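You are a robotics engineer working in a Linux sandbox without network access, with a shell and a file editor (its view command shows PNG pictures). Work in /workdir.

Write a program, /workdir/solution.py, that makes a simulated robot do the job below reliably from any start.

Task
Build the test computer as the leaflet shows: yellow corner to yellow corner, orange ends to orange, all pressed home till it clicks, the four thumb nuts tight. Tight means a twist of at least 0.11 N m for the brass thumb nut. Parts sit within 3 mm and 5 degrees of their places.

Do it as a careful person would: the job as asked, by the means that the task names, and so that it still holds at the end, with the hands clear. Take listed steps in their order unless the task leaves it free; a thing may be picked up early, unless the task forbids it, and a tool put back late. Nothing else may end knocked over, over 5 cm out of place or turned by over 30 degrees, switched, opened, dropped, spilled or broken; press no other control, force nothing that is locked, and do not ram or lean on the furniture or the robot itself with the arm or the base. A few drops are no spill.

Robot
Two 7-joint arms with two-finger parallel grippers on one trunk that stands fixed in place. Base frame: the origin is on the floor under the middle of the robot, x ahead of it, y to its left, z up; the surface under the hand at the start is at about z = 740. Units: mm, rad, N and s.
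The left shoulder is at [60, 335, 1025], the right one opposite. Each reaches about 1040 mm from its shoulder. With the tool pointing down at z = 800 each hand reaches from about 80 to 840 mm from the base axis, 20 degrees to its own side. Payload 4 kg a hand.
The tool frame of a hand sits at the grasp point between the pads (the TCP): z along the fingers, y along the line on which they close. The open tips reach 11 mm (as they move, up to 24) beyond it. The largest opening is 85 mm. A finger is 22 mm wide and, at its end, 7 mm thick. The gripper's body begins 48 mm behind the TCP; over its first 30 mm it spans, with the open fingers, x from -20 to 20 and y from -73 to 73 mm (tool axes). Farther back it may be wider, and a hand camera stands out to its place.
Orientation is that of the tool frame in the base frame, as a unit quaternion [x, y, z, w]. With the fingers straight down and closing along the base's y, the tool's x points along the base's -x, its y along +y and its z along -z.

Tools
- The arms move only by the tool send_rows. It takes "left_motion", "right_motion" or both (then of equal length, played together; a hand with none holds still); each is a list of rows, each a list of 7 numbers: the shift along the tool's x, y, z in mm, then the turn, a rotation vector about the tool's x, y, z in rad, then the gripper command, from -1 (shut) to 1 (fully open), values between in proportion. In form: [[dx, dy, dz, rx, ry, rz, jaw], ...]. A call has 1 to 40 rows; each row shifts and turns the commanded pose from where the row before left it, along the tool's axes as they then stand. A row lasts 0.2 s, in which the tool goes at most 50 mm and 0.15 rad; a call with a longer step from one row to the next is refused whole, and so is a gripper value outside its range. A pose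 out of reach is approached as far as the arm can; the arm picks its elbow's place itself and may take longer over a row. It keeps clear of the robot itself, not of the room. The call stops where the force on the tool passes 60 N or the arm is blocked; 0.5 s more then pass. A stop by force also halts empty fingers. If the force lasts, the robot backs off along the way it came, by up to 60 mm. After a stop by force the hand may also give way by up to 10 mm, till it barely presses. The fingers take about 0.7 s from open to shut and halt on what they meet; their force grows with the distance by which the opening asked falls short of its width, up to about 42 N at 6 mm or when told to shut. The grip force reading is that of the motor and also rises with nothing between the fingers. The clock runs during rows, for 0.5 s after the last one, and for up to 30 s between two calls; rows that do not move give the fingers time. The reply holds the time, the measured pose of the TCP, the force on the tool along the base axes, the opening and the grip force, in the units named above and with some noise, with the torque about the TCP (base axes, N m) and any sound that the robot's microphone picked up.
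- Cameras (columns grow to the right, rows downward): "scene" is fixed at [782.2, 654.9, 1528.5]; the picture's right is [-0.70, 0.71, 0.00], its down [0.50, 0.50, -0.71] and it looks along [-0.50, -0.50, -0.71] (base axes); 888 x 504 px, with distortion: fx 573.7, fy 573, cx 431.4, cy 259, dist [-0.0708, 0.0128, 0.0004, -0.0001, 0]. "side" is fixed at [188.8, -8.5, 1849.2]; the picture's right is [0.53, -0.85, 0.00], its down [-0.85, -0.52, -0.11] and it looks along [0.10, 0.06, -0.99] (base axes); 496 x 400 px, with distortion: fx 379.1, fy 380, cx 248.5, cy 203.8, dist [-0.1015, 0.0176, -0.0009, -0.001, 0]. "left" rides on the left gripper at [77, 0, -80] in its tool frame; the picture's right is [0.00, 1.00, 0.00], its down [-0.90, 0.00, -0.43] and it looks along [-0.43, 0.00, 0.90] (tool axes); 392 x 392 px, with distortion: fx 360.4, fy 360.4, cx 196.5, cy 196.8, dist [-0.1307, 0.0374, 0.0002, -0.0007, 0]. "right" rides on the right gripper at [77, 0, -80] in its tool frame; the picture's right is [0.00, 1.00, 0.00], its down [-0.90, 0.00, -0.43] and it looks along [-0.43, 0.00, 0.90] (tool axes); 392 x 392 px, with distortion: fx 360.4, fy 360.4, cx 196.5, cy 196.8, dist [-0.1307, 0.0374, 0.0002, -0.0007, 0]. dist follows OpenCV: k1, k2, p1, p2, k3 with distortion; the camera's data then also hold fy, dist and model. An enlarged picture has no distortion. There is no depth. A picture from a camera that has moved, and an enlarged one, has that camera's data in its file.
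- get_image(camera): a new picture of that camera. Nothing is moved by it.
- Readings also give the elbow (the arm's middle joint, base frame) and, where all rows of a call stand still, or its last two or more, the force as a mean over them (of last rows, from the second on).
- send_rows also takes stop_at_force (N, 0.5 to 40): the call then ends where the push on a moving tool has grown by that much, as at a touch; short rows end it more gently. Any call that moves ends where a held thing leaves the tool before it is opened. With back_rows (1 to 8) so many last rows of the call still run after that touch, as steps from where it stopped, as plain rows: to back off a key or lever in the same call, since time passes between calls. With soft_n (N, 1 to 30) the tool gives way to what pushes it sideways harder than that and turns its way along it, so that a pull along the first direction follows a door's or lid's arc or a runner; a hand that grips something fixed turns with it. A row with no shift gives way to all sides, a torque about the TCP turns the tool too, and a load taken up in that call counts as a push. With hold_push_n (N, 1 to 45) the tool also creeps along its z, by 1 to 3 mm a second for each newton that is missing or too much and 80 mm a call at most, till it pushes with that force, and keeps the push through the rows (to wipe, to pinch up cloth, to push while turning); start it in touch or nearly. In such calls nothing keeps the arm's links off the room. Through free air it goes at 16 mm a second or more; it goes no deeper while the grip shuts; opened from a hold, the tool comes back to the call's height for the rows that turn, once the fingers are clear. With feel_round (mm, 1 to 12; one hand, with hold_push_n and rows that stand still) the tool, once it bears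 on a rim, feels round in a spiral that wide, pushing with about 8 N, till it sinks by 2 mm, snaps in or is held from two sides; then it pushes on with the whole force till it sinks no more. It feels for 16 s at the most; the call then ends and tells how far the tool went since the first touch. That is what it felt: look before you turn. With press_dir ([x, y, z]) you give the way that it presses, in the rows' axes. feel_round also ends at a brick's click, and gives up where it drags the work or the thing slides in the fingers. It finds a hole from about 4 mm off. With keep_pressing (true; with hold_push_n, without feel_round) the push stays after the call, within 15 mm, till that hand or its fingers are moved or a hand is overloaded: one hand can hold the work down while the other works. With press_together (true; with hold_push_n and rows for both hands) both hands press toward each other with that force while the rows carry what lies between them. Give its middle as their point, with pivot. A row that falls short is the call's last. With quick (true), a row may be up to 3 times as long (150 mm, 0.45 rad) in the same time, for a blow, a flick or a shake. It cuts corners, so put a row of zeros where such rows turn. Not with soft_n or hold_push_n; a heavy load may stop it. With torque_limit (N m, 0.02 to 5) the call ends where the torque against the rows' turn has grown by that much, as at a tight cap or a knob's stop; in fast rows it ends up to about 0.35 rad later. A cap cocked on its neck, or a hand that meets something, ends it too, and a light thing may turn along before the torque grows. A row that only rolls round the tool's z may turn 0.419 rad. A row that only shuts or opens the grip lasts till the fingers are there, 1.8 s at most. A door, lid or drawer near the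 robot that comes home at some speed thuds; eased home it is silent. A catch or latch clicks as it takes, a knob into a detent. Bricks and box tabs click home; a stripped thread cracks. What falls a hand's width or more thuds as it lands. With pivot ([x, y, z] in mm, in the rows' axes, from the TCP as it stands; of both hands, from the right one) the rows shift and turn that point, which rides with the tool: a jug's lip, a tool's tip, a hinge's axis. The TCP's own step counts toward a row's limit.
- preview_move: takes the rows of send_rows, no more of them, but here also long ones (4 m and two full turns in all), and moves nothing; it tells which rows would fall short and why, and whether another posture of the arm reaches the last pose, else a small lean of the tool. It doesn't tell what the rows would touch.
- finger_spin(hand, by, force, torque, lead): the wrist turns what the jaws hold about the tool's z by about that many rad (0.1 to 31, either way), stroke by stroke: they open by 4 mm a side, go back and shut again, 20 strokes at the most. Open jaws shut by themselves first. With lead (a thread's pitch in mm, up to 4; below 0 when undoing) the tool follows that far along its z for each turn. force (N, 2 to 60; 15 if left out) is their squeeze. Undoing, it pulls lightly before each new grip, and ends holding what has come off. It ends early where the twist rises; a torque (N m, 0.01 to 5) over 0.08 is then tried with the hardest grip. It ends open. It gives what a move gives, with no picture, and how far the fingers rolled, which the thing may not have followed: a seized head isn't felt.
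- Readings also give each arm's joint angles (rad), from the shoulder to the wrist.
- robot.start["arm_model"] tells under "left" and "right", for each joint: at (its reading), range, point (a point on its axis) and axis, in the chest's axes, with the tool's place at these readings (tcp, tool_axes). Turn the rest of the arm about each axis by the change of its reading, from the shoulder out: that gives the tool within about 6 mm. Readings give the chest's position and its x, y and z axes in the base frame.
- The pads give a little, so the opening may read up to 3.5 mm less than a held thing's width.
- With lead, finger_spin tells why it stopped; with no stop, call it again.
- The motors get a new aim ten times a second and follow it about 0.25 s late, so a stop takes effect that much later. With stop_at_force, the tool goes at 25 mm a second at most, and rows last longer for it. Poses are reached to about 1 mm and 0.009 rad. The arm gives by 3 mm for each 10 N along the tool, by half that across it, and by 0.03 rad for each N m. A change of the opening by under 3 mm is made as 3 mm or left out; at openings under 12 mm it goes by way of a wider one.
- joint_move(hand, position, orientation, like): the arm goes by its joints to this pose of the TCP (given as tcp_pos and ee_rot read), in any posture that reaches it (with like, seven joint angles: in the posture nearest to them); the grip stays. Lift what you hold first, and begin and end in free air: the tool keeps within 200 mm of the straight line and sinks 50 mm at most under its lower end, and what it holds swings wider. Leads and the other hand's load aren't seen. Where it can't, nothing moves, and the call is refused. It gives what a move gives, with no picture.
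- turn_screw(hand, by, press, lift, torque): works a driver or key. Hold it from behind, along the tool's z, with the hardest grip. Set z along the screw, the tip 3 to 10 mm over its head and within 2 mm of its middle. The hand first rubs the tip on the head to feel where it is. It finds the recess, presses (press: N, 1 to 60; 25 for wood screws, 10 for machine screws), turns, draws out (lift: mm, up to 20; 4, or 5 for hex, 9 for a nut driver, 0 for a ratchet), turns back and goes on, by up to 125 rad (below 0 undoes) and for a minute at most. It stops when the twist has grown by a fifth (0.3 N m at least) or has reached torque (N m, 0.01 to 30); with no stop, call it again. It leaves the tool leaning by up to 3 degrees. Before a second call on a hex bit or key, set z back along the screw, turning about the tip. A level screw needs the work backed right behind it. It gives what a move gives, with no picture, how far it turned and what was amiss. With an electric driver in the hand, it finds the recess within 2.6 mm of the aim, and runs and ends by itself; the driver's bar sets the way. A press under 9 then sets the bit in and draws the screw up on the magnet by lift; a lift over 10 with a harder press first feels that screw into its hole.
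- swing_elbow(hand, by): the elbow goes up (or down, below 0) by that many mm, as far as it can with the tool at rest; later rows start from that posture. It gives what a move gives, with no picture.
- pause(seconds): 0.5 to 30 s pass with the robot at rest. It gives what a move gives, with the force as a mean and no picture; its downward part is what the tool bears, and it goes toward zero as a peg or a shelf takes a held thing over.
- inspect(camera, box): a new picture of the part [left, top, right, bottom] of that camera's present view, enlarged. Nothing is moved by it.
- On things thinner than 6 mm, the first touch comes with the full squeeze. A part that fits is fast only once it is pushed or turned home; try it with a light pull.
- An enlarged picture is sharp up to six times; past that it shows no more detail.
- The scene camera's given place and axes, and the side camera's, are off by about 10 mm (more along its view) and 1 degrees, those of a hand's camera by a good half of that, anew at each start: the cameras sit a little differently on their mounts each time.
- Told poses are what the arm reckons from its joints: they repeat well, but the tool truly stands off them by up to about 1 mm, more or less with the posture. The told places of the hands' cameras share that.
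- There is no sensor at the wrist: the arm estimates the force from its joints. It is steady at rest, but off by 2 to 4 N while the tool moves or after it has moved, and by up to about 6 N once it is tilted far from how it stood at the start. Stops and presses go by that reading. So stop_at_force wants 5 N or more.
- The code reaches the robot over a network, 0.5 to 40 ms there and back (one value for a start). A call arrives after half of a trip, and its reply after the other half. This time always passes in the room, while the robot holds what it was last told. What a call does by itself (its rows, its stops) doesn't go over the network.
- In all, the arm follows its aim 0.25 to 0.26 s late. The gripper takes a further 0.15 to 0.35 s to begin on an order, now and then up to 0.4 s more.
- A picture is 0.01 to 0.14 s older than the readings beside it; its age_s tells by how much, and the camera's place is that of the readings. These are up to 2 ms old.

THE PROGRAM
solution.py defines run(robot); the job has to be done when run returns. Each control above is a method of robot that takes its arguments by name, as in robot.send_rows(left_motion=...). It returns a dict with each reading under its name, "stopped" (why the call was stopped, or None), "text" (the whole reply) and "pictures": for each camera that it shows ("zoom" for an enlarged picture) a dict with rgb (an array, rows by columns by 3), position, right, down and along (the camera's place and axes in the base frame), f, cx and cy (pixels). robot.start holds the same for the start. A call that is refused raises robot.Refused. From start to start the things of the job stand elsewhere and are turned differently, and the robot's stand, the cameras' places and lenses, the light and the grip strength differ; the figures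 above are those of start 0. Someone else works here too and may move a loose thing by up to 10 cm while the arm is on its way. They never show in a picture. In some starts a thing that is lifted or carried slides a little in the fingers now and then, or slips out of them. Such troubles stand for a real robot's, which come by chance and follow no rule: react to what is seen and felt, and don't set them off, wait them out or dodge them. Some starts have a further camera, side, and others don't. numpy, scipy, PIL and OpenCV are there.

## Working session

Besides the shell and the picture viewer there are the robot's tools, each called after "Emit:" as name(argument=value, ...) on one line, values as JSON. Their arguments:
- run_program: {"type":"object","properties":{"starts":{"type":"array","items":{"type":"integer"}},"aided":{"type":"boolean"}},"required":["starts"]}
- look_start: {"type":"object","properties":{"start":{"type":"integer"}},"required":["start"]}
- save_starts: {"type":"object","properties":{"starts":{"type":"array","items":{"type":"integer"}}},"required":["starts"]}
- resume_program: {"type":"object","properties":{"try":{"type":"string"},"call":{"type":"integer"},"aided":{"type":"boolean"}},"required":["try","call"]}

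Start 0 reads:
time_s: 0.0
left_tcp_pos: [416.1, 196.3, 1087.1]
left_ee_rot: [-0.001, 1.0, -0.001, 0.002]
left_ft_force: [0.0, 0.0, 0.0]
left_torque: [0.0, 0.0, 0.0]
left_width: 85.2
left_grip_force: 0.1
left_joint angles: [-0.063, 0.199, -0.52, 1.532, 0.099, 1.433, 2.679]
left_elbow: [139.2, 341.2, 1438.1]
right_tcp_pos: [435.6, -147.1, 1070.0]
right_ee_rot: [0.0, 1.0, 0.0, -0.001]
right_ft_force: [0.0, 0.0, 0.0]
right_torque: [0.0, 0.0, 0.0]
right_width: 85.2
right_grip_force: 0.1
right_joint angles: [-0.059, 0.34, -0.723, 1.459, 0.225, 1.429, 2.475]
right_elbow: [196.1, -345.0, 1422.9]
chest position: [-0.1, 0.0, 1025.0]
chest axes: [[1.0, 0.0004, 0.0], [-0.0004, 1.0, 0.0], [0.0, 0.0, 1.0]]
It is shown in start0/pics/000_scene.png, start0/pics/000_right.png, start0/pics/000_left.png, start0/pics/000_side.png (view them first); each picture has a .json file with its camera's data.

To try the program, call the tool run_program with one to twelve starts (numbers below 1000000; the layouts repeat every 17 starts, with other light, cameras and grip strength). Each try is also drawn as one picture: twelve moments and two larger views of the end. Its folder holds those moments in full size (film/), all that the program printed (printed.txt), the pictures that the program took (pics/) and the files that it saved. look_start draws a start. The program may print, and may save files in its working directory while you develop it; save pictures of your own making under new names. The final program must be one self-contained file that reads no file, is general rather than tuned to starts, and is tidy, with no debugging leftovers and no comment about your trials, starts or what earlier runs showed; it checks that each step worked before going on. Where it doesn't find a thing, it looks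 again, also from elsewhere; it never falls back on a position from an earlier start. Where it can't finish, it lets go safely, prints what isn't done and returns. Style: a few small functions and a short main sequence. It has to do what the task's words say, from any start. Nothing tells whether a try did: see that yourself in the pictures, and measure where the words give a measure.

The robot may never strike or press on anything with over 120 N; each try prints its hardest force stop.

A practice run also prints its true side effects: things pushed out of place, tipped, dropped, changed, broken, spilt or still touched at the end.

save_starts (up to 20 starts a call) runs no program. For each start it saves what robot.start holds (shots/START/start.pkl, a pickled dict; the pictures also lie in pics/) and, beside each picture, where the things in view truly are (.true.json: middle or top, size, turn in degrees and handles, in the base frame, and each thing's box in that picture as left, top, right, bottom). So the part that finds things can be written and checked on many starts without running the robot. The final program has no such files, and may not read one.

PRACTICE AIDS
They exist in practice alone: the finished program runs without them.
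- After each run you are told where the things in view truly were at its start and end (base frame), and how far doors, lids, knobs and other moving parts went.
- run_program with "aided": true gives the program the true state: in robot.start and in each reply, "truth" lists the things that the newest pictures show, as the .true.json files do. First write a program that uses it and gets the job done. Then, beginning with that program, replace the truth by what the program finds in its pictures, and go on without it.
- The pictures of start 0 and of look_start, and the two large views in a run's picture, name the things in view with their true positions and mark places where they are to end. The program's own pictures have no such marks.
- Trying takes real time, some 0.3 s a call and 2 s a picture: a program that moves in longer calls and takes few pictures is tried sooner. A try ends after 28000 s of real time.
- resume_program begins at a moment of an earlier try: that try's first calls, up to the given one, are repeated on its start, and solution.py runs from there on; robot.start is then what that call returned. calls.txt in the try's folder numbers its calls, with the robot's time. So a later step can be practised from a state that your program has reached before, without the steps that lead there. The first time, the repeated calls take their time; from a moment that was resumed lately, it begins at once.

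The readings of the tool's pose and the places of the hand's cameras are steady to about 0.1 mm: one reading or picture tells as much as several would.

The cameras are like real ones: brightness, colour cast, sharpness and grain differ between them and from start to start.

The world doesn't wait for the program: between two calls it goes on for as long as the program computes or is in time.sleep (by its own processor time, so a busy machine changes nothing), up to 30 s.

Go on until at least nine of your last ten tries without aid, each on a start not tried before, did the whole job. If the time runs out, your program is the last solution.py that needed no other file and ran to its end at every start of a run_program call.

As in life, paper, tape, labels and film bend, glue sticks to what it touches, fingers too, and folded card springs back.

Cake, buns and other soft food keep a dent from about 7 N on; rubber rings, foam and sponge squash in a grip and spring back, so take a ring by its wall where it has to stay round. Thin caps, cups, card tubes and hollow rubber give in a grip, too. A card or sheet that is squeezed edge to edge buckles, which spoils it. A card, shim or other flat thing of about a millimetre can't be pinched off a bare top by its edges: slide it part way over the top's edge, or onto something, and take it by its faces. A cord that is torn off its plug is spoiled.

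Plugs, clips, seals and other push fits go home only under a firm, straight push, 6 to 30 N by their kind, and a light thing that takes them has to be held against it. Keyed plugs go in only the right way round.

```bash
cd /workdir; ls -laR . | head -50; nproc; free -g; python3 --version
```

```text
.:
total 16
drwxr-xr-x  4 agent agent 4096 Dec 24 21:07 .
drwxr-xr-x 22 root  root  4096 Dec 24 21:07 ..
drwxr-xr-x  2 agent agent 4096 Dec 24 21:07 pics
drwxr-xr-x  3 agent agent 4096 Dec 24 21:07 start0

./pics:
total 8
drwxr-xr-x 2 agent agent 4096 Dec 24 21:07 .
drwxr-xr-x 4 agent agent 4096 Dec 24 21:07 ..

./start0:
total 12
drwxr-xr-x 3 agent agent 4096 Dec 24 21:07 .
drwxr-xr-x 4 agent agent 4096 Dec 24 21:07 ..
drwxr-xr-x 2 agent agent 4096 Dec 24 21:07 pics

./start0/pics:
total 1408
drwxr-xr-x 2 agent agent   4096 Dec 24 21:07 .
drwxr-xr-x 3 agent agent   4096 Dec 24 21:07 ..
-rw-r--r-- 1 agent agent    270 Jan  1  1970 000_left.json
-rw-r--r-- 1 agent agent 207097 Jan  1  1970 000_left.png
-rw-r--r-- 1 agent agent    271 Jan  1  1970 000_right.json
-rw-r--r-- 1 agent agent 181453 Jan  1  1970 000_right.png
-rw-r--r-- 1 agent agent    275 Jan  1  1970 000_scene.json
-rw-r--r-- 1 agent agent 689111 Jan  1  1970 000_scene.png
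-rw-r--r-- 1 agent agent    274 Jan  1  1970 000_side.json
-rw-r--r-- 1 agent agent 331365 Jan  1  1970 000_side.png
2
               total        used        free      shared  buff/cache   available
Mem:               3           0           3           0           0           3
Swap:              0           0           0
Python 3.13.15
```

View /workdir/start0/pics/000_scene.png

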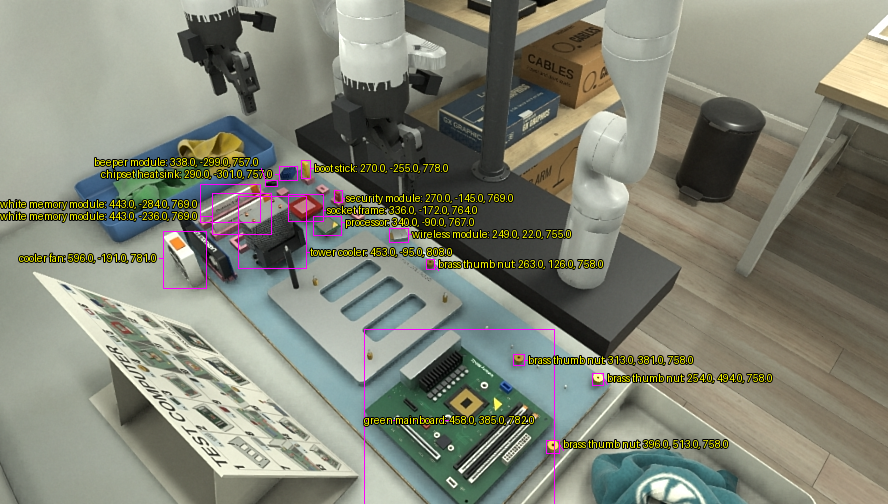

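View /workdir/start0/pics/000_right.png

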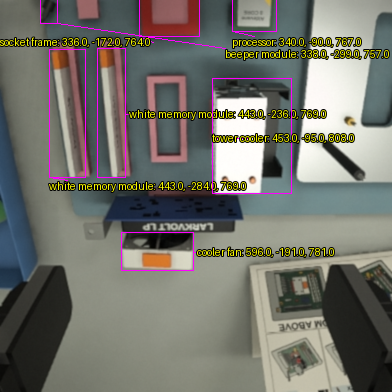

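View /workdir/start0/pics/000_left.png

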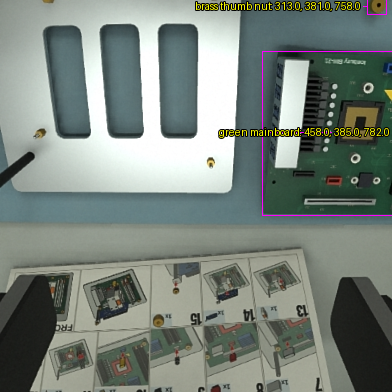

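View /workdir/start0/pics/000_side.png

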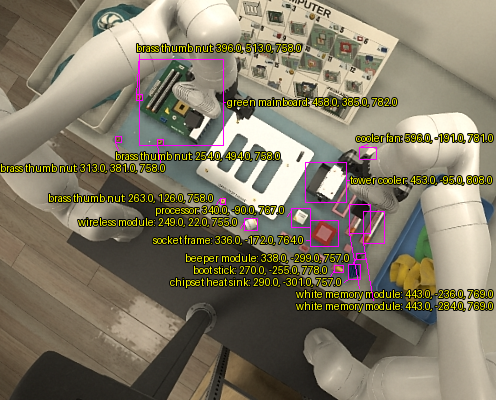

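```bash
cd /workdir; for f in start0/pics/*.json; do echo $f; cat $f; echo; done; python3 -c "import cv2, scipy, numpy, PIL; print(cv2.__version__, scipy.__version__, numpy.__version__, PIL.__version__)"; pip list 2>/dev/null
```

```text
start0/pics/000_left.json
{"position": [337.7, 195.5, 1167.0], "right": [-0.0015, 1.0, -0.0007], "down": [0.9017, 0.0016, 0.4325], "along": [0.4325, 0.0, -0.9017], "f": 360.4, "cx": 196.5, "cy": 196.8, "fy": 360.4, "dist": [-0.1307, 0.0374, 0.0002, -0.0007, 0], "model": "radial", "age_s": 0.075}
start0/pics/000_right.json
{"position": [359.1, -147.0, 1149.9], "right": [-0.0004, 1.0, -0.0], "down": [0.9032, 0.0002, 0.4292], "along": [0.4292, 0.0001, -0.9032], "f": 360.4, "cx": 196.5, "cy": 196.8, "fy": 360.4, "dist": [-0.1307, 0.0374, 0.0002, -0.0007, 0], "model": "radial", "age_s": 0.092}
start0/pics/000_scene.json
{"position": [782.2, 654.9, 1528.5], "right": [-0.7044, 0.7098, 0.0], "down": [0.5033, 0.4995, -0.7051], "along": [-0.5005, -0.4967, -0.7091], "f": 573.7, "cx": 431.4, "cy": 259.0, "fy": 573.0, "dist": [-0.0708, 0.0128, 0.0004, -0.0001, 0], "model": "radial", "age_s": 0.077}
start0/pics/000_side.json
{"position": [188.8, -8.5, 1849.2], "right": [0.5257, -0.8507, 0.0], "down": [-0.8453, -0.5223, -0.1124], "along": [0.0957, 0.0591, -0.9937], "f": 379.1, "cx": 248.5, "cy": 203.8, "fy": 380.0, "dist": [-0.1015, 0.0176, -0.0009, -0.001, 0], "model": "radial", "age_s": 0.079}
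4.12.0 1.16.1 2.3.5 12.3.0
```

Emit:
save_starts(starts=[0,1,2,3,4,5,6,7,8,9,10,11,12,13,14,15,16])

```text
shots/0: start.pkl, pics/000_scene.true.json, pics/000_right.true.json, pics/000_left.true.json, pics/000_side.true.json
shots/1: start.pkl, pics/000_scene.true.json, pics/000_right.true.json, pics/000_left.true.json, pics/000_side.true.json
shots/2: start.pkl, pics/000_scene.true.json, pics/000_right.true.json, pics/000_left.true.json, pics/000_side.true.json
shots/3: start.pkl, pics/000_scene.true.json, pics/000_right.true.json, pics/000_left.true.json, pics/000_side.true.json
shots/4: start.pkl, pics/000_scene.true.json, pics/000_right.true.json, pics/000_left.true.json, pics/000_side.true.json
shots/5: start.pkl, pics/000_scene.true.json, pics/000_right.true.json, pics/000_left.true.json, pics/000_side.true.json
shots/6: start.pkl, pics/000_scene.true.json, pics/000_right.true.json, pics/000_left.true.json, pics/000_side.true.json
shots/7: start.pkl, pics/000_scene.true.json, pics/000_right.true.json, pics/000_left.true.json, pics/000_side.true.json
shots/8: start.pkl, pics/000_scene.true.json, pics/000_right.true.json, pics/000_left.true.json, pics/000_side.true.json
shots/9: start.pkl, pics/000_scene.true.json, pics/000_right.true.json, pics/000_left.true.json, pics/000_side.true.json
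shots/10: start.pkl, pics/000_scene.true.json, pics/000_right.true.json, pics/000_left.true.json, pics/000_side.true.json
shots/11: start.pkl, pics/000_scene.true.json, pics/000_right.true.json, pics/000_left.true.json, pics/000_side.true.json
shots/12: start.pkl, pics/000_scene.true.json, pics/000_right.true.json, pics/000_left.true.json, pics/000_side.true.json
shots/13: start.pkl, pics/000_scene.true.json, pics/000_right.true.json, pics/000_left.true.json, pics/000_side.true.json
shots/14: start.pkl, pics/000_scene.true.json, pics/000_right.true.json, pics/000_left.true.json, pics/000_side.true.json
shots/15: start.pkl, pics/000_scene.true.json, pics/000_right.true.json, pics/000_left.true.json, pics/000_side.true.json
shots/16: start.pkl, pics/000_scene.true.json, pics/000_right.true.json, pics/000_left.true.json, pics/000_side.true.json
```

```bash
cd /workdir; cat shots/0/pics/000_scene.true.json; echo; ls shots/0/pics shots/1/pics; python3 -c "
import pickle
d=pickle.load(open('shots/0/start.pkl','rb'))
for k,v in d.items():
    if k=='pictures':
        for c,p in v.items(): print(c,{a:(b.shape if a=='rgb' else b) for a,b in p.items()})
    else: print(k,':',v)
"
```

```text
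{"time_s": 0.0, "things": [{"name": "green mainboard", "centre": [458.0, 385.0, 782.0], "size": [210.0, 190.0, 34.0], "yaw": -90.0, "tilt": 0, "foot_top_z": [765.0, 799.0], "box": [364, 329, 554, 511]}, {"name": "processor", "centre": [340.0, -90.0, 767.0], "size": [40.0, 40.0, 5.0], "yaw": -90.0, "tilt": 0, "foot_top_z": [765.0, 770.0], "box": [313, 216, 341, 235]}, {"name": "brass thumb nut", "centre": [396.0, 513.0, 758.0], "size": [16.0, 16.0, 14.0], "yaw": -24.0, "tilt": 0, "foot_top_z": [751.0, 765.0], "box": [546, 440, 559, 453]}, {"name": "brass thumb nut", "centre": [254.0, 494.0, 758.0], "size": [16.0, 16.0, 14.0], "yaw": 117.0, "tilt": 0, "foot_top_z": [751.0, 765.0], "box": [592, 373, 603, 385]}, {"name": "brass thumb nut", "centre": [313.0, 381.0, 758.0], "size": [16.0, 16.0, 14.0], "yaw": -80.0, "tilt": 0, "foot_top_z": [751.0, 765.0], "box": [513, 354, 524, 365]}, {"name": "brass thumb nut", "centre": [263.0, 126.0, 758.0], "size": [16.0, 16.0, 14.0], "yaw": 103.0, "tilt": 0, "foot_top_z": [751.0, 765.0], "box": [426, 259, 434, 269]}, {"name": "socket frame", "centre": [336.0, -172.0, 764.0], "size": [57.0, 57.0, 7.0], "yaw": -90.0, "tilt": 0, "foot_top_z": [761.0, 768.0], "box": [288, 194, 323, 221]}, {"name": "chipset heat sink", "centre": [290.0, -301.0, 757.0], "size": [36.0, 26.0, 18.0], "yaw": -140.0, "tilt": 15, "foot_top_z": [743.0, 771.0], "box": [279, 166, 297, 180]}, {"name": "wireless module", "centre": [249.0, 22.0, 755.0], "size": [30.0, 9.0, 33.0], "yaw": -122.0, "tilt": 90, "foot_top_z": [751.0, 760.0], "box": [389, 228, 408, 242]}, {"name": "security module", "centre": [270.0, -145.0, 769.0], "size": [16.0, 6.0, 28.0], "yaw": -90.0, "tilt": 0, "foot_top_z": [755.0, 783.0], "box": [334, 190, 342, 202]}, {"name": "beeper module", "centre": [338.0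, -299.0, 757.0], "size": [12.0, 12.0, 24.0], "yaw": 58.0, "tilt": 90, "foot_top_z": [750.0, 764.0], "box": [265, 180, 277, 186]}, {"name": "boot stick", "centre": [270.0, -255.0, 778.0], "size": [17.0, 8.0, 47.0], "yaw": -90.0, "tilt": 0, "foot_top_z": [755.0, 802.0], "box": [301, 160, 310, 178]}, {"name": "white memory module", "centre": [443.0, -236.0, 769.0], "size": [6.0, 133.0, 35.0], "yaw": -90.0, "tilt": 3, "foot_top_z": [751.0, 787.0], "box": [212, 193, 271, 234]}, {"name": "white memory module", "centre": [443.0, -284.0, 769.0], "size": [6.0, 133.0, 35.0], "yaw": -90.0, "tilt": 3, "foot_top_z": [751.0, 787.0], "box": [200, 184, 260, 222]}, {"name": "tower cooler", "centre": [453.0, -95.0, 808.0], "size": [69.0, 92.0, 110.0], "yaw": -90.0, "tilt": 0, "foot_top_z": [753.0, 863.0], "box": [238, 196, 306, 268]}, {"name": "cooler fan", "centre": [596.0, -191.0, 781.0], "size": [25.0, 80.0, 83.0], "yaw": 178.0, "tilt": 0, "foot_top_z": [740.0, 823.0], "box": [163, 231, 206, 288]}]}
shots/0/pics:
000_left.json
000_left.png
000_left.true.json
000_right.json
000_right.png
000_right.true.json
000_scene.json
000_scene.png
000_scene.true.json
000_side.json
000_side.png
000_side.true.json

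shots/1/pics:
000_left.json
000_left.png
000_left.true.json
000_right.json
000_right.png
000_right.true.json
000_scene.json
000_scene.png
000_scene.true.json
000_side.json
000_side.png
000_side.true.json
stopped : None
text : time_s: 0.0
left_tcp_pos: [416.1, 196.3, 1087.1]
left_ee_rot: [-0.001, 1.0, -0.001, 0.002]
left_ft_force: [0.0, 0.0, 0.0]
left_torque: [0.0, 0.0, 0.0]
left_width: 85.2
left_grip_force: 0.1
left_joint angles: [-0.063, 0.199, -0.52, 1.532, 0.099, 1.433, 2.679]
left_elbow: [139.2, 341.2, 1438.1]
right_tcp_pos: [435.6, -147.1, 1070.0]
right_ee_rot: [0.0, 1.0, 0.0, -0.001]
right_ft_force: [0.0, 0.0, 0.0]
right_torque: [0.0, 0.0, 0.0]
right_width: 85.2
right_grip_force: 0.1
right_joint angles: [-0.059, 0.34, -0.723, 1.459, 0.225, 1.429, 2.475]
right_elbow: [196.1, -345.0, 1422.9]
chest position: [-0.1, 0.0, 1025.0]
chest axes: [[1.0, 0.0004, 0.0], [-0.0004, 1.0, 0.0], [0.0, 0.0, 1.0]]
time_s : 0.0
left_tcp_pos : [416.1, 196.3, 1087.1]
left_ee_rot : [-0.001, 1.0, -0.001, 0.002]
left_ft_force : [0.0, 0.0, 0.0]
left_torque : [0.0, 0.0, 0.0]
left_width : 85.2
left_grip_force : 0.1
left_joint angles : [-0.063, 0.199, -0.52, 1.532, 0.099, 1.433, 2.679]
left_elbow : [139.2, 341.2, 1438.1]
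right_tcp_pos : [435.6, -147.1, 1070.0]
right_ee_rot : [0.0, 1.0, 0.0, -0.001]
right_ft_force : [0.0, 0.0, 0.0]
right_torque : [0.0, 0.0, 0.0]
right_width : 85.2
right_grip_force : 0.1
right_joint angles : [-0.059, 0.34, -0.723, 1.459, 0.225, 1.429, 2.475]
right_elbow : [196.1, -345.0, 1422.9]
chest position : [-0.1, 0.0, 1025.0]
chest axes : [[1.0, 0.0004, 0.0], [-0.0004, 1.0, 0.0], [0.0, 0.0, 1.0]]
scene {'position': array([ 782.2,  654.9, 1528.5]), 'right': array([-0.7044,  0.7098,  0.    ]), 'down': array([ 0.5033,  0.4995, -0.7051]), 'along': array([-0.5005, -0.4967, -0.7091]), 'f': 573.7, 'cx': 431.4, 'cy': 259.0, 'fy': 573.0, 'dist': array([-0.0708,  0.0128,  0.0004, -0.0001,  0.    ]), 'model': 'radial', 'age_s': 0.077, 'rgb': (504, 888, 3)}
right {'position': array([ 359.1, -147. , 1149.9]), 'right': array([-4.e-04,  1.e+00, -0.e+00]), 'down': array([9.032e-01, 2.000e-04, 4.292e-01]), 'along': array([ 4.292e-01,  1.000e-04, -9.032e-01]), 'f': 360.4, 'cx': 196.5, 'cy': 196.8, 'fy': 360.4, 'dist': array([-0.1307,  0.0374,  0.0002, -0.0007,  0.    ]), 'model': 'radial', 'age_s': 0.092, 'rgb': (392, 392, 3)}
left {'position': array([ 337.7,  195.5, 1167. ]), 'right': array([-1.5e-03,  1.0e+00, -7.0e-04]), 'down': array([0.9017, 0.0016, 0.4325]), 'along': array([ 0.4325,  0.    , -0.9017]), 'f': 360.4, 'cx': 196.5, 'cy': 196.8, 'fy': 360.4, 'dist': array([-0.1307,  0.0374,  0.0002, -0.0007,  0.    ]), 'model': 'radial', 'age_s': 0.075, 'rgb': (392, 392, 3)}
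side {'position': array([ 188.8,   -8.5, 1849.2]), 'right': array([ 0.5257, -0.8507,  0.    ]), 'down': array([-0.8453, -0.5223, -0.1124]), 'along': array([ 0.0957,  0.0591, -0.9937]), 'f': 379.1, 'cx': 248.5, 'cy': 203.8, 'fy': 380.0, 'dist': array([-0.1015,  0.0176, -0.0009, -0.001 ,  0.    ]), 'model': 'radial', 'age_s': 0.079, 'rgb': (400, 496, 3)}
arm_model : {'left': {'at': [-0.06318, 0.19827, -0.51993, 1.5331, 0.09896, 1.43344, 2.67873], 'range': [[-3.05433, 3.05433], [-2.19911, 2.19911], [-3.05433, 3.05433], [0.03491, 2.53073], [-3.05433, 3.05433], [-2.04204, 2.04204], [-3.05433, 3.05433]], 'point': [[60.0, 330.0, -128.4], [59.7, 335.4, 0.0], [100.6, 344.3, 206.3], [139.2, 341.2, 413.1], [321.4, 243.5, 385.9], [415.4, 196.6, 371.7], [415.8, 196.3, 204.2]], 'axis': [[0.0, 0.0, -1.0], [-0.0631, 0.998, 0.0], [0.1966, 0.0124, 0.9804], [0.4313, 0.8969, -0.0979], [0.8873, -0.4413, -0.1338], [0.4453, 0.8954, 0.0], [0.0029, -0.0014, -1.0]], 'slides': [False, False, False, False, False, False, False], 'tcp': [416.2, 196.1, 62.2], 'tool_axes': [[-1.0, -0.0014, -0.0029], [-0.0014, 1.0, -0.0014], [0.0029, -0.0014, -1.0]]}, 'right': {'at': [-0.05934, 0.33964, -0.72326, 1.45892, 0.22462, 1.42873, 2.47418], 'range': [[-3.05433, 3.05433], [-2.19911, 2.19911], [-3.05433, 3.05433], [0.03491, 2.53073], [-3.05433, 3.05433], [-2.04204, 2.04204], [-3.05433, 3.05433]], 'point': [[60.0, -330.0, -128.4], [59.7, -335.4, 0.0], [129.3, -345.9, 198.4], [195.6, -345.0, 398.1], [353.9, -212.3, 369.7], [436.1, -147.3, 354.6], [435.8, -147.3, 187.2]], 'axis': [[0.0, 0.0, 1.0], [0.0593, 0.9982, 0.0], [-0.3326, 0.0197, -0.9429], [-0.5784, 0.7854, 0.2205], [-0.7773, -0.6126, 0.1429], [-0.619, 0.7854, 0.0001], [0.0011, 0.0008, 1.0]], 'slides': [False, False, False, False, False, False, False], 'tcp':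 [435.7, -147.4, 45.1], 'tool_axes': [[-1.0, -0.0001, 0.0011], [-0.0001, 1.0, -0.0008], [-0.0011, -0.0008, -1.0]]}}
```

View /workdir/shots/0/pics/000_scene.png

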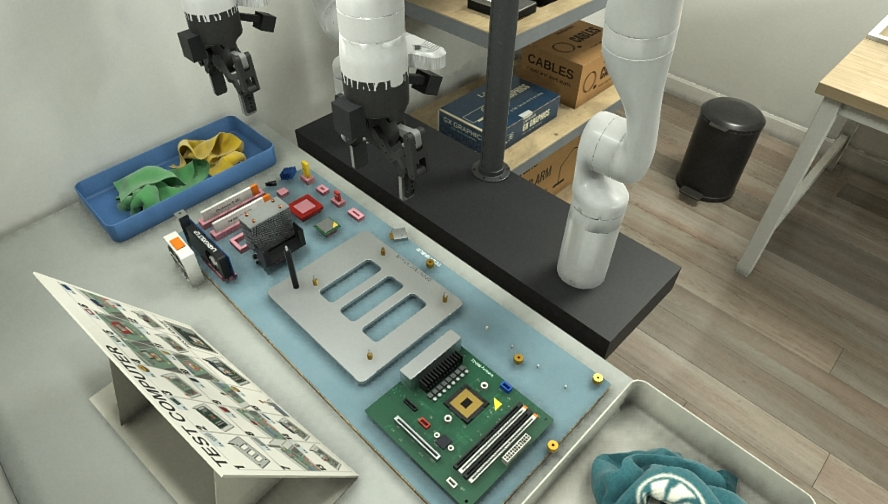

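```bash
cd /workdir; mkdir -p w; python3 -c "
import json,glob
for s in range(17):
    th={}
    for c in ['scene','side','left','right']:
        try: d=json.load(open(f'shots/{s}/pics/000_{c}.true.json'))
        except: continue
        for t in d['things']:
            th[(t['name'],tuple(t['centre']))]=t
    print('== start',s)
    for k in sorted(th):
        t=th[k]; print('  ',t['name'],t['centre'],t['size'],'yaw',t['yaw'],'tilt',t['tilt'],t['foot_top_z'], {a:b for a,b in t.items() if a not in ('name','centre','size','yaw','tilt','foot_top_z','box')})
" | head -120
python3 -c "
from PIL import Image
for k,rg in enumerate([range(1,5),range(5,9),range(9,13),range(13,17)]):
    W=Image.new('RGB',(888*2,504*2))
    for i,s in enumerate(rg):
        W.paste(Image.open(f'shots/{s}/pics/000_scene.png'),((i%2)*888,(i//2)*504))
    W.save(f'w/sc{k}.png')
"
```

```text
== start 0
   beeper module [338.0, -299.0, 757.0] [12.0, 12.0, 24.0] yaw 58.0 tilt 90 [750.0, 764.0] {}
   boot stick [270.0, -255.0, 778.0] [17.0, 8.0, 47.0] yaw -90.0 tilt 0 [755.0, 802.0] {}
   brass thumb nut [254.0, 494.0, 758.0] [16.0, 16.0, 14.0] yaw 117.0 tilt 0 [751.0, 765.0] {}
   brass thumb nut [263.0, 126.0, 758.0] [16.0, 16.0, 14.0] yaw 103.0 tilt 0 [751.0, 765.0] {}
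   brass thumb nut [313.0, 381.0, 758.0] [16.0, 16.0, 14.0] yaw -80.0 tilt 0 [751.0, 765.0] {}
   brass thumb nut [396.0, 513.0, 758.0] [16.0, 16.0, 14.0] yaw -24.0 tilt 0 [751.0, 765.0] {}
   chipset heat sink [290.0, -301.0, 757.0] [36.0, 26.0, 18.0] yaw -140.0 tilt 15 [743.0, 771.0] {}
   cooler fan [596.0, -191.0, 781.0] [25.0, 80.0, 83.0] yaw 178.0 tilt 0 [740.0, 823.0] {}
   green mainboard [458.0, 385.0, 782.0] [210.0, 190.0, 34.0] yaw -90.0 tilt 0 [765.0, 799.0] {}
   processor [340.0, -90.0, 767.0] [40.0, 40.0, 5.0] yaw -90.0 tilt 0 [765.0, 770.0] {}
   security module [270.0, -145.0, 769.0] [16.0, 6.0, 28.0] yaw -90.0 tilt 0 [755.0, 783.0] {}
   socket frame [336.0, -172.0, 764.0] [57.0, 57.0, 7.0] yaw -90.0 tilt 0 [761.0, 768.0] {}
   tower cooler [453.0, -95.0, 808.0] [69.0, 92.0, 110.0] yaw -90.0 tilt 0 [753.0, 863.0] {}
   white memory module [443.0, -284.0, 769.0] [6.0, 133.0, 35.0] yaw -90.0 tilt 3 [751.0, 787.0] {}
   white memory module [443.0, -236.0, 769.0] [6.0, 133.0, 35.0] yaw -90.0 tilt 3 [751.0, 787.0] {}
   wireless module [249.0, 22.0, 755.0] [30.0, 9.0, 33.0] yaw -122.0 tilt 90 [751.0, 760.0] {}
== start 1
   beeper module [230.0, -220.0, 751.0] [12.0, 12.0, 24.0] yaw 147.0 tilt 124 [738.0, 765.0] {}
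   boot stick [270.0, -355.0, 778.0] [17.0, 8.0, 47.0] yaw -90.0 tilt 0 [755.0, 802.0] {}
   brass thumb nut [217.0, 295.0, 748.0] [16.0, 16.0, 14.0] yaw 90.0 tilt 90 [738.0, 758.0] {}
   brass thumb nut [252.0, 201.0, 758.0] [16.0, 16.0, 14.0] yaw -69.0 tilt 0 [751.0, 765.0] {}
   brass thumb nut [280.0, 293.0, 758.0] [16.0, 16.0, 14.0] yaw -161.0 tilt 0 [751.0, 765.0] {}
   brass thumb nut [318.0, 377.0, 758.0] [16.0, 16.0, 14.0] yaw 158.0 tilt 0 [751.0, 765.0] {}
   chipset heat sink [336.0, -355.0, 765.0] [36.0, 26.0, 18.0] yaw -90.0 tilt 0 [756.0, 774.0] {}
   cooler fan [453.0, -278.0, 792.0] [25.0, 80.0, 83.0] yaw -90.0 tilt 0 [751.0, 834.0] {}
   green mainboard [458.0, 285.0, 782.0] [210.0, 190.0, 34.0] yaw -90.0 tilt 0 [765.0, 799.0] {}
   processor [340.0, -190.0, 767.0] [40.0, 40.0, 5.0] yaw -90.0 tilt 0 [765.0, 770.0] {}
   security module [270.0, -245.0, 769.0] [16.0, 6.0, 28.0] yaw -90.0 tilt 0 [755.0, 783.0] {}
   socket frame [336.0, -272.0, 764.0] [57.0, 57.0, 7.0] yaw -90.0 tilt 0 [761.0, 768.0] {}
   tower cooler [517.0, -197.0, 792.0] [69.0, 92.0, 110.0] yaw 177.0 tilt 36 [727.0, 857.0] {}
   white memory module [443.0, -384.0, 769.0] [6.0, 133.0, 35.0] yaw -90.0 tilt 3 [751.0, 787.0] {}
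   white memory module [443.0, -336.0, 769.0] [6.0, 133.0, 35.0] yaw -90.0 tilt 3 [751.0, 787.0] {}
   wireless module [260.0, -126.0, 755.0] [30.0, 9.0, 33.0] yaw 142.0 tilt 90 [751.0, 760.0] {}
== start 2
   beeper module [221.0, -261.0, 746.0] [12.0, 12.0, 24.0] yaw 0.0 tilt 90 [739.0, 753.0] {}
   boot stick [270.0, -355.0, 778.0] [17.0, 8.0, 47.0] yaw -90.0 tilt 0 [755.0, 802.0] {}
   brass thumb nut [261.0, 256.0, 758.0] [16.0, 16.0, 14.0] yaw -29.0 tilt 0 [751.0, 765.0] {}
   brass thumb nut [313.0, 231.0, 758.0] [16.0, 16.0, 14.0] yaw -104.0 tilt 0 [751.0, 765.0] {}
   brass thumb nut [329.0, 339.0, 758.0] [16.0, 16.0, 14.0] yaw -132.0 tilt 0 [751.0, 765.0] {}
   brass thumb nut [339.0, 271.0, 758.0] [16.0, 16.0, 14.0] yaw -52.0 tilt 0 [751.0, 765.0] {}
   chipset heat sink [338.0, -382.0, 761.0] [36.0, 26.0, 18.0] yaw 137.0 tilt 16 [748.0, 775.0] {}
   cooler fan [453.0, -278.0, 792.0] [25.0, 80.0, 83.0] yaw -90.0 tilt 0 [751.0, 834.0] {}
   green mainboard [458.0, 285.0, 782.0] [210.0, 190.0, 34.0] yaw -90.0 tilt 0 [765.0, 799.0] {}
   processor [340.0, -190.0, 767.0] [40.0, 40.0, 5.0] yaw -90.0 tilt 0 [765.0, 770.0] {}
   security module [270.0, -245.0, 769.0] [16.0, 6.0, 28.0] yaw -90.0 tilt 0 [755.0, 783.0] {}
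   socket frame [336.0, -272.0, 764.0] [57.0, 57.0, 7.0] yaw -90.0 tilt 0 [761.0, 768.0] {}
   tower cooler [445.0, -201.0, 785.0] [69.0, 92.0, 110.0] yaw -91.0 tilt 90 [751.0, 820.0] {}
   white memory module [443.0, -384.0, 769.0] [6.0, 133.0, 35.0] yaw -90.0 tilt 3 [751.0, 787.0] {}
   white memory module [443.0, -336.0, 769.0] [6.0, 133.0, 35.0] yaw -90.0 tilt 3 [751.0, 787.0] {}
   wireless module [239.0, -166.0, 755.0] [30.0, 9.0, 33.0] yaw -157.0 tilt 90 [751.0, 760.0] {}
== start 3
   beeper module [262.0, -179.0, 757.0] [12.0, 12.0, 24.0] yaw -97.0 tilt 90 [750.0, 764.0] {}
   boot stick [270.0, -255.0, 778.0] [17.0, 8.0, 47.0] yaw -90.0 tilt 0 [755.0, 802.0] {}
   brass thumb nut [217.0, 65.0, 748.0] [16.0, 16.0, 14.0] yaw 93.0 tilt 90 [738.0, 758.0] {}
   brass thumb nut [240.0, 451.0, 758.0] [16.0, 16.0, 14.0] yaw -89.0 tilt 0 [751.0, 765.0] {}
   brass thumb nut [306.0, 400.0, 758.0] [16.0, 16.0, 14.0] yaw -73.0 tilt 0 [751.0, 765.0] {}
   brass thumb nut [328.0, 348.0, 758.0] [16.0, 16.0, 14.0] yaw 90.0 tilt 0 [751.0, 765.0] {}
   chipset heat sink [338.0, -308.0, 755.0] [36.0, 26.0, 18.0] yaw -76.0 tilt 32 [737.0, 774.0] {}
   cooler fan [453.0, -178.0, 792.0] [25.0, 80.0, 83.0] yaw -90.0 tilt 0 [751.0, 834.0] {}
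   green mainboard [458.0, 385.0, 782.0] [210.0, 190.0, 34.0] yaw -90.0 tilt 0 [765.0, 799.0] {}
   processor [340.0, -90.0, 767.0] [40.0, 40.0, 5.0] yaw -90.0 tilt 0 [765.0, 770.0] {}
   security module [270.0, -145.0, 769.0] [16.0, 6.0, 28.0] yaw -90.0 tilt 0 [755.0, 783.0] {}
   socket frame [336.0, -172.0, 764.0] [57.0, 57.0, 7.0] yaw -90.0 tilt 0 [761.0, 768.0] {}
   tower cooler [453.0, -95.0, 808.0] [69.0, 92.0, 110.0] yaw -90.0 tilt 0 [753.0, 863.0] {}
   white memory module [443.0, -284.0, 769.0] [6.0, 133.0, 35.0] yaw -90.0 tilt 3 [751.0, 787.0] {}
   white memory module [443.0, -236.0, 769.0] [6.0, 133.0, 35.0] yaw -90.0 tilt 3 [751.0, 787.0] {}
   wireless module [229.0, -233.0, 751.0] [30.0, 9.0, 33.0] yaw 1.0 tilt 90 [740.0, 762.0] {}
== start 4
   boot stick [270.0, -405.0, 778.0] [17.0, 8.0, 47.0] yaw -90.0 tilt 0 [755.0, 802.0] {}
   brass thumb nut [229.0, 271.0, 747.0] [16.0, 16.0, 14.0] yaw -26.0 tilt 0 [740.0, 754.0] {}
   brass thumb nut [255.0, 142.0, 758.0] [16.0, 16.0, 14.0] yaw 139.0 tilt 0 [751.0, 765.0] {}
   brass thumb nut [267.0, 240.0, 758.0] [16.0, 16.0, 14.0] yaw 163.0 tilt 0 [751.0, 765.0] {}
   brass thumb nut [328.0, 244.0, 758.0] [16.0, 16.0, 14.0] yaw -15.0 tilt 0 [751.0, 765.0] {}
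   chipset heat sink [307.0, -407.0, 761.0] [36.0, 26.0, 18.0] yaw -114.0 tilt 21 [748.0, 773.0] {}
   cooler fan [453.0, -328.0, 792.0] [25.0, 80.0, 83.0] yaw -90.0 tilt 0 [751.0, 834.0] {}
   green mainboard [458.0, 235.0, 782.0] [210.0, 190.0, 34.0] yaw -90.0 tilt 0 [765.0, 799.0] {}
   processor [340.0, -240.0, 767.0] [40.0, 40.0, 5.0] yaw -90.0 tilt 0 [765.0, 770.0] {}
   security module [270.0, -295.0, 769.0] [16.0, 6.0, 28.0] yaw -90.0 tilt 0 [755.0, 783.0] {}
   small video card [596.0, -364.0, 759.0] [169.0, 20.0, 77.0] yaw -117.0 tilt 83 [739.0, 778.0] {}
   socket frame [336.0, -322.0, 764.0] [57.0, 57.0, 7.0] yaw -90.0 tilt 0 [761.0, 768.0] {}
   tower cooler [453.0, -245.0, 808.0] [69.0, 92.0, 110.0] yaw -90.0 tilt 0 [753.0, 863.0] {}
   white memory module [443.0, -434.0, 769.0] [6.0, 133.0, 35.0] yaw -90.0 tilt 3 [751.0, 787.0] {}
   white memory module [443.0, -386.0, 769.0] [6.0, 133.0, 35.0] yaw -90.0 tilt 3 [751.0, 787.0] {}
   wireless module [247.0, -258.0, 755.0] [30.0, 9.0, 33.0] yaw 26.0 tilt 90 [751.0, 760.0] {}
== start 5
   beeper module [228.0, -118.0, 746.0] [12.0, 12.0, 24.0] yaw -98.0 tilt 90 [740.0, 752.0] {}
   boot stick [270.0, -405.0, 778.0] [17.0, 8.0, 47.0] yaw -90.0 tilt 0 [755.0, 802.0] {}
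   brass thumb nut [223.0, 222.0, 748.0] [16.0, 16.0, 14.0] yaw 86.0 tilt 90 [738.0, 758.0] {}
   brass thumb nut [278.0, 226.0, 758.0] [16.0, 16.0, 14.0] yaw -90.0 tilt 0 [751.0, 765.0] {}
   brass thumb nut [320.0, 327.0, 758.0] [16.0, 16.0, 14.0] yaw -63.0 tilt 0 [751.0, 765.0] {}
   brass thumb nut [326.0, 143.0, 758.0] [16.0, 16.0, 14.0] yaw 149.0 tilt 0 [751.0, 765.0] {}
   chipset heat sink [264.0, -472.0, 751.0] [36.0, 26.0, 18.0] yaw -150.0 tilt 32 [737.0, 766.0] {}
   cooler fan [453.0, -328.0, 792.0] [25.0, 80.0, 83.0] yaw -90.0 tilt 0 [751.0, 834.0] {}
   green mainboard [458.0, 235.0, 782.0] [210.0, 190.0, 34.0] yaw -90.0 tilt 0 [765.0, 799.0] {}
   processor [340.0, -240.0, 767.0] [40.0, 40.0, 5.0] yaw -90.0 tilt 0 [765.0, 770.0] {}
   security module [270.0, -295.0, 769.0] [16.0, 6.0, 28.0] yaw -90.0 tilt 0 [755.0, 783.0] {}
   socket frame [336.0, -322.0, 764.0] [57.0, 57.0, 7.0] yaw -90.0 tilt 0 [761.0, 768.0] {}
   tower cooler [453.0, -245.0, 808.0] [69.0, 92.0, 110.0] yaw -90.0 tilt 0 [753.0, 863.0] {}
   white memory module [443.0, -434.0, 769.0] [6.0, 133.0, 35.0] yaw -90.0 tilt 3 [751.0, 787.0] {}
   white memory module [443.0, -386.0, 769.0] [6.0, 133.0, 35.0] yaw -90.0 tilt 3 [751.0, 787.0] {}
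   wireless module [244.0, -334.0, 755.0] [30.0, 9.0, 33.0] yaw 9.0 tilt 90 [751.0, 760.0] {}
== start 6
   beeper module [256.0, -445.0, 757.0] [12.0, 12.0, 24.0] yaw 13.0 tilt 90 [750.0, 764.0] {}
   boot stick [270.0, -405.0, 778.0] [17.0, 8.0, 47.0] yaw -90.0 tilt 0 [755.0, 802.0] {}
   brass thumb nut [213.0, 51.0, 748.0] [16.0, 16.0, 14.0] yaw 91.0 tilt 90 [738.0, 758.0] {}
   brass thumb nut [239.0, 219.0, 758.0] [16.0, 16.0, 14.0] yaw 13.0 tilt 0 [751.0, 765.0] {}
   brass thumb nut [255.0, 284.0, 758.0] [16.0, 16.0, 14.0] yaw 90.0 tilt 0 [751.0, 765.0] {}
   brass thumb nut [323.0, 299.0, 758.0] [16.0, 16.0, 14.0] yaw 79.0 tilt 0 [751.0, 765.0] {}
   chipset heat sink [256.0, -126.0, 760.0] [36.0, 26.0, 18.0] yaw -52.0 tilt 0 [751.0, 769.0] {}
   cooler fan [453.0, -328.0, 792.0] [25.0, 80.0, 83.0] yaw -90.0 tilt 0 [751.0, 834.0] {}
   green mainboard [458.0, 235.0, 782.0] [210.0, 190.0, 34.0] yaw -90.0 tilt 0 [765.0, 799.0] {}
   processor [340.0, -240.0, 767.0] [40.0, 40.0, 5.0] yaw -90.0 tilt 0 [765.0, 770.0] {}
   security module [270.0, -295.0, 769.0] [16.0, 6.0, 28.0] yaw -90.0 tilt 0 [755.0, 783.0] {}
   socket frame [336.0, -322.0, 764.0] [57.0, 57.0, 7.0] yaw -90.0 tilt 0 [761.0, 768.0] {}
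   tower cooler [453.0, -245.0, 808.0] [69.0, 92.0, 110.0] yaw -90.0 tilt 0 [753.0, 863.0] {}
   white memory module [443.0, -434.0, 769.0] [6.0, 133.0, 35.0] yaw -90.0 tilt 3 [751.0, 787.0] {}
   white memory module [443.0, -386.0, 769.0] [6.0, 133.0, 35.0] yaw -90.0 tilt 3 [751.0, 787.0] {}
   wireless module [228.0, -393.0, 751.0] [30.0, 9.0, 33.0] yaw -7.0 tilt 93 [740.0, 762.0] {}
== start 7Traceback (most recent call last):
  File "<string>", line 12, in <module>
    t=th[k]; print('  ',t['name'],t['centre'],t['size'],'yaw',t['yaw'],'tilt',t['tilt'],t['foot_top_z'], {a:b for a,b in t.items() if a not in ('name','centre','size','yaw','tilt','foot_top_z','box')})
             ~~~~~^^^^^^^^^^^^^^^^^^^^^^^^^^^^^^^^^^^^^^^^^^^^^^^^^^^^^^^^^^^^^^^^^^^^^^^^^^^^^^^^^^^^^^^^^^^^^^^^^^^^^^^^^^^^^^^^^^^^^^^^^^^^^^^^^^^^^^^^^^^^^^^^^^^^^^^^^^^^^^^^^^^^^^^^^^^^^^^^^^^^^^^
BrokenPipeError: [Errno 32] Broken pipe
```

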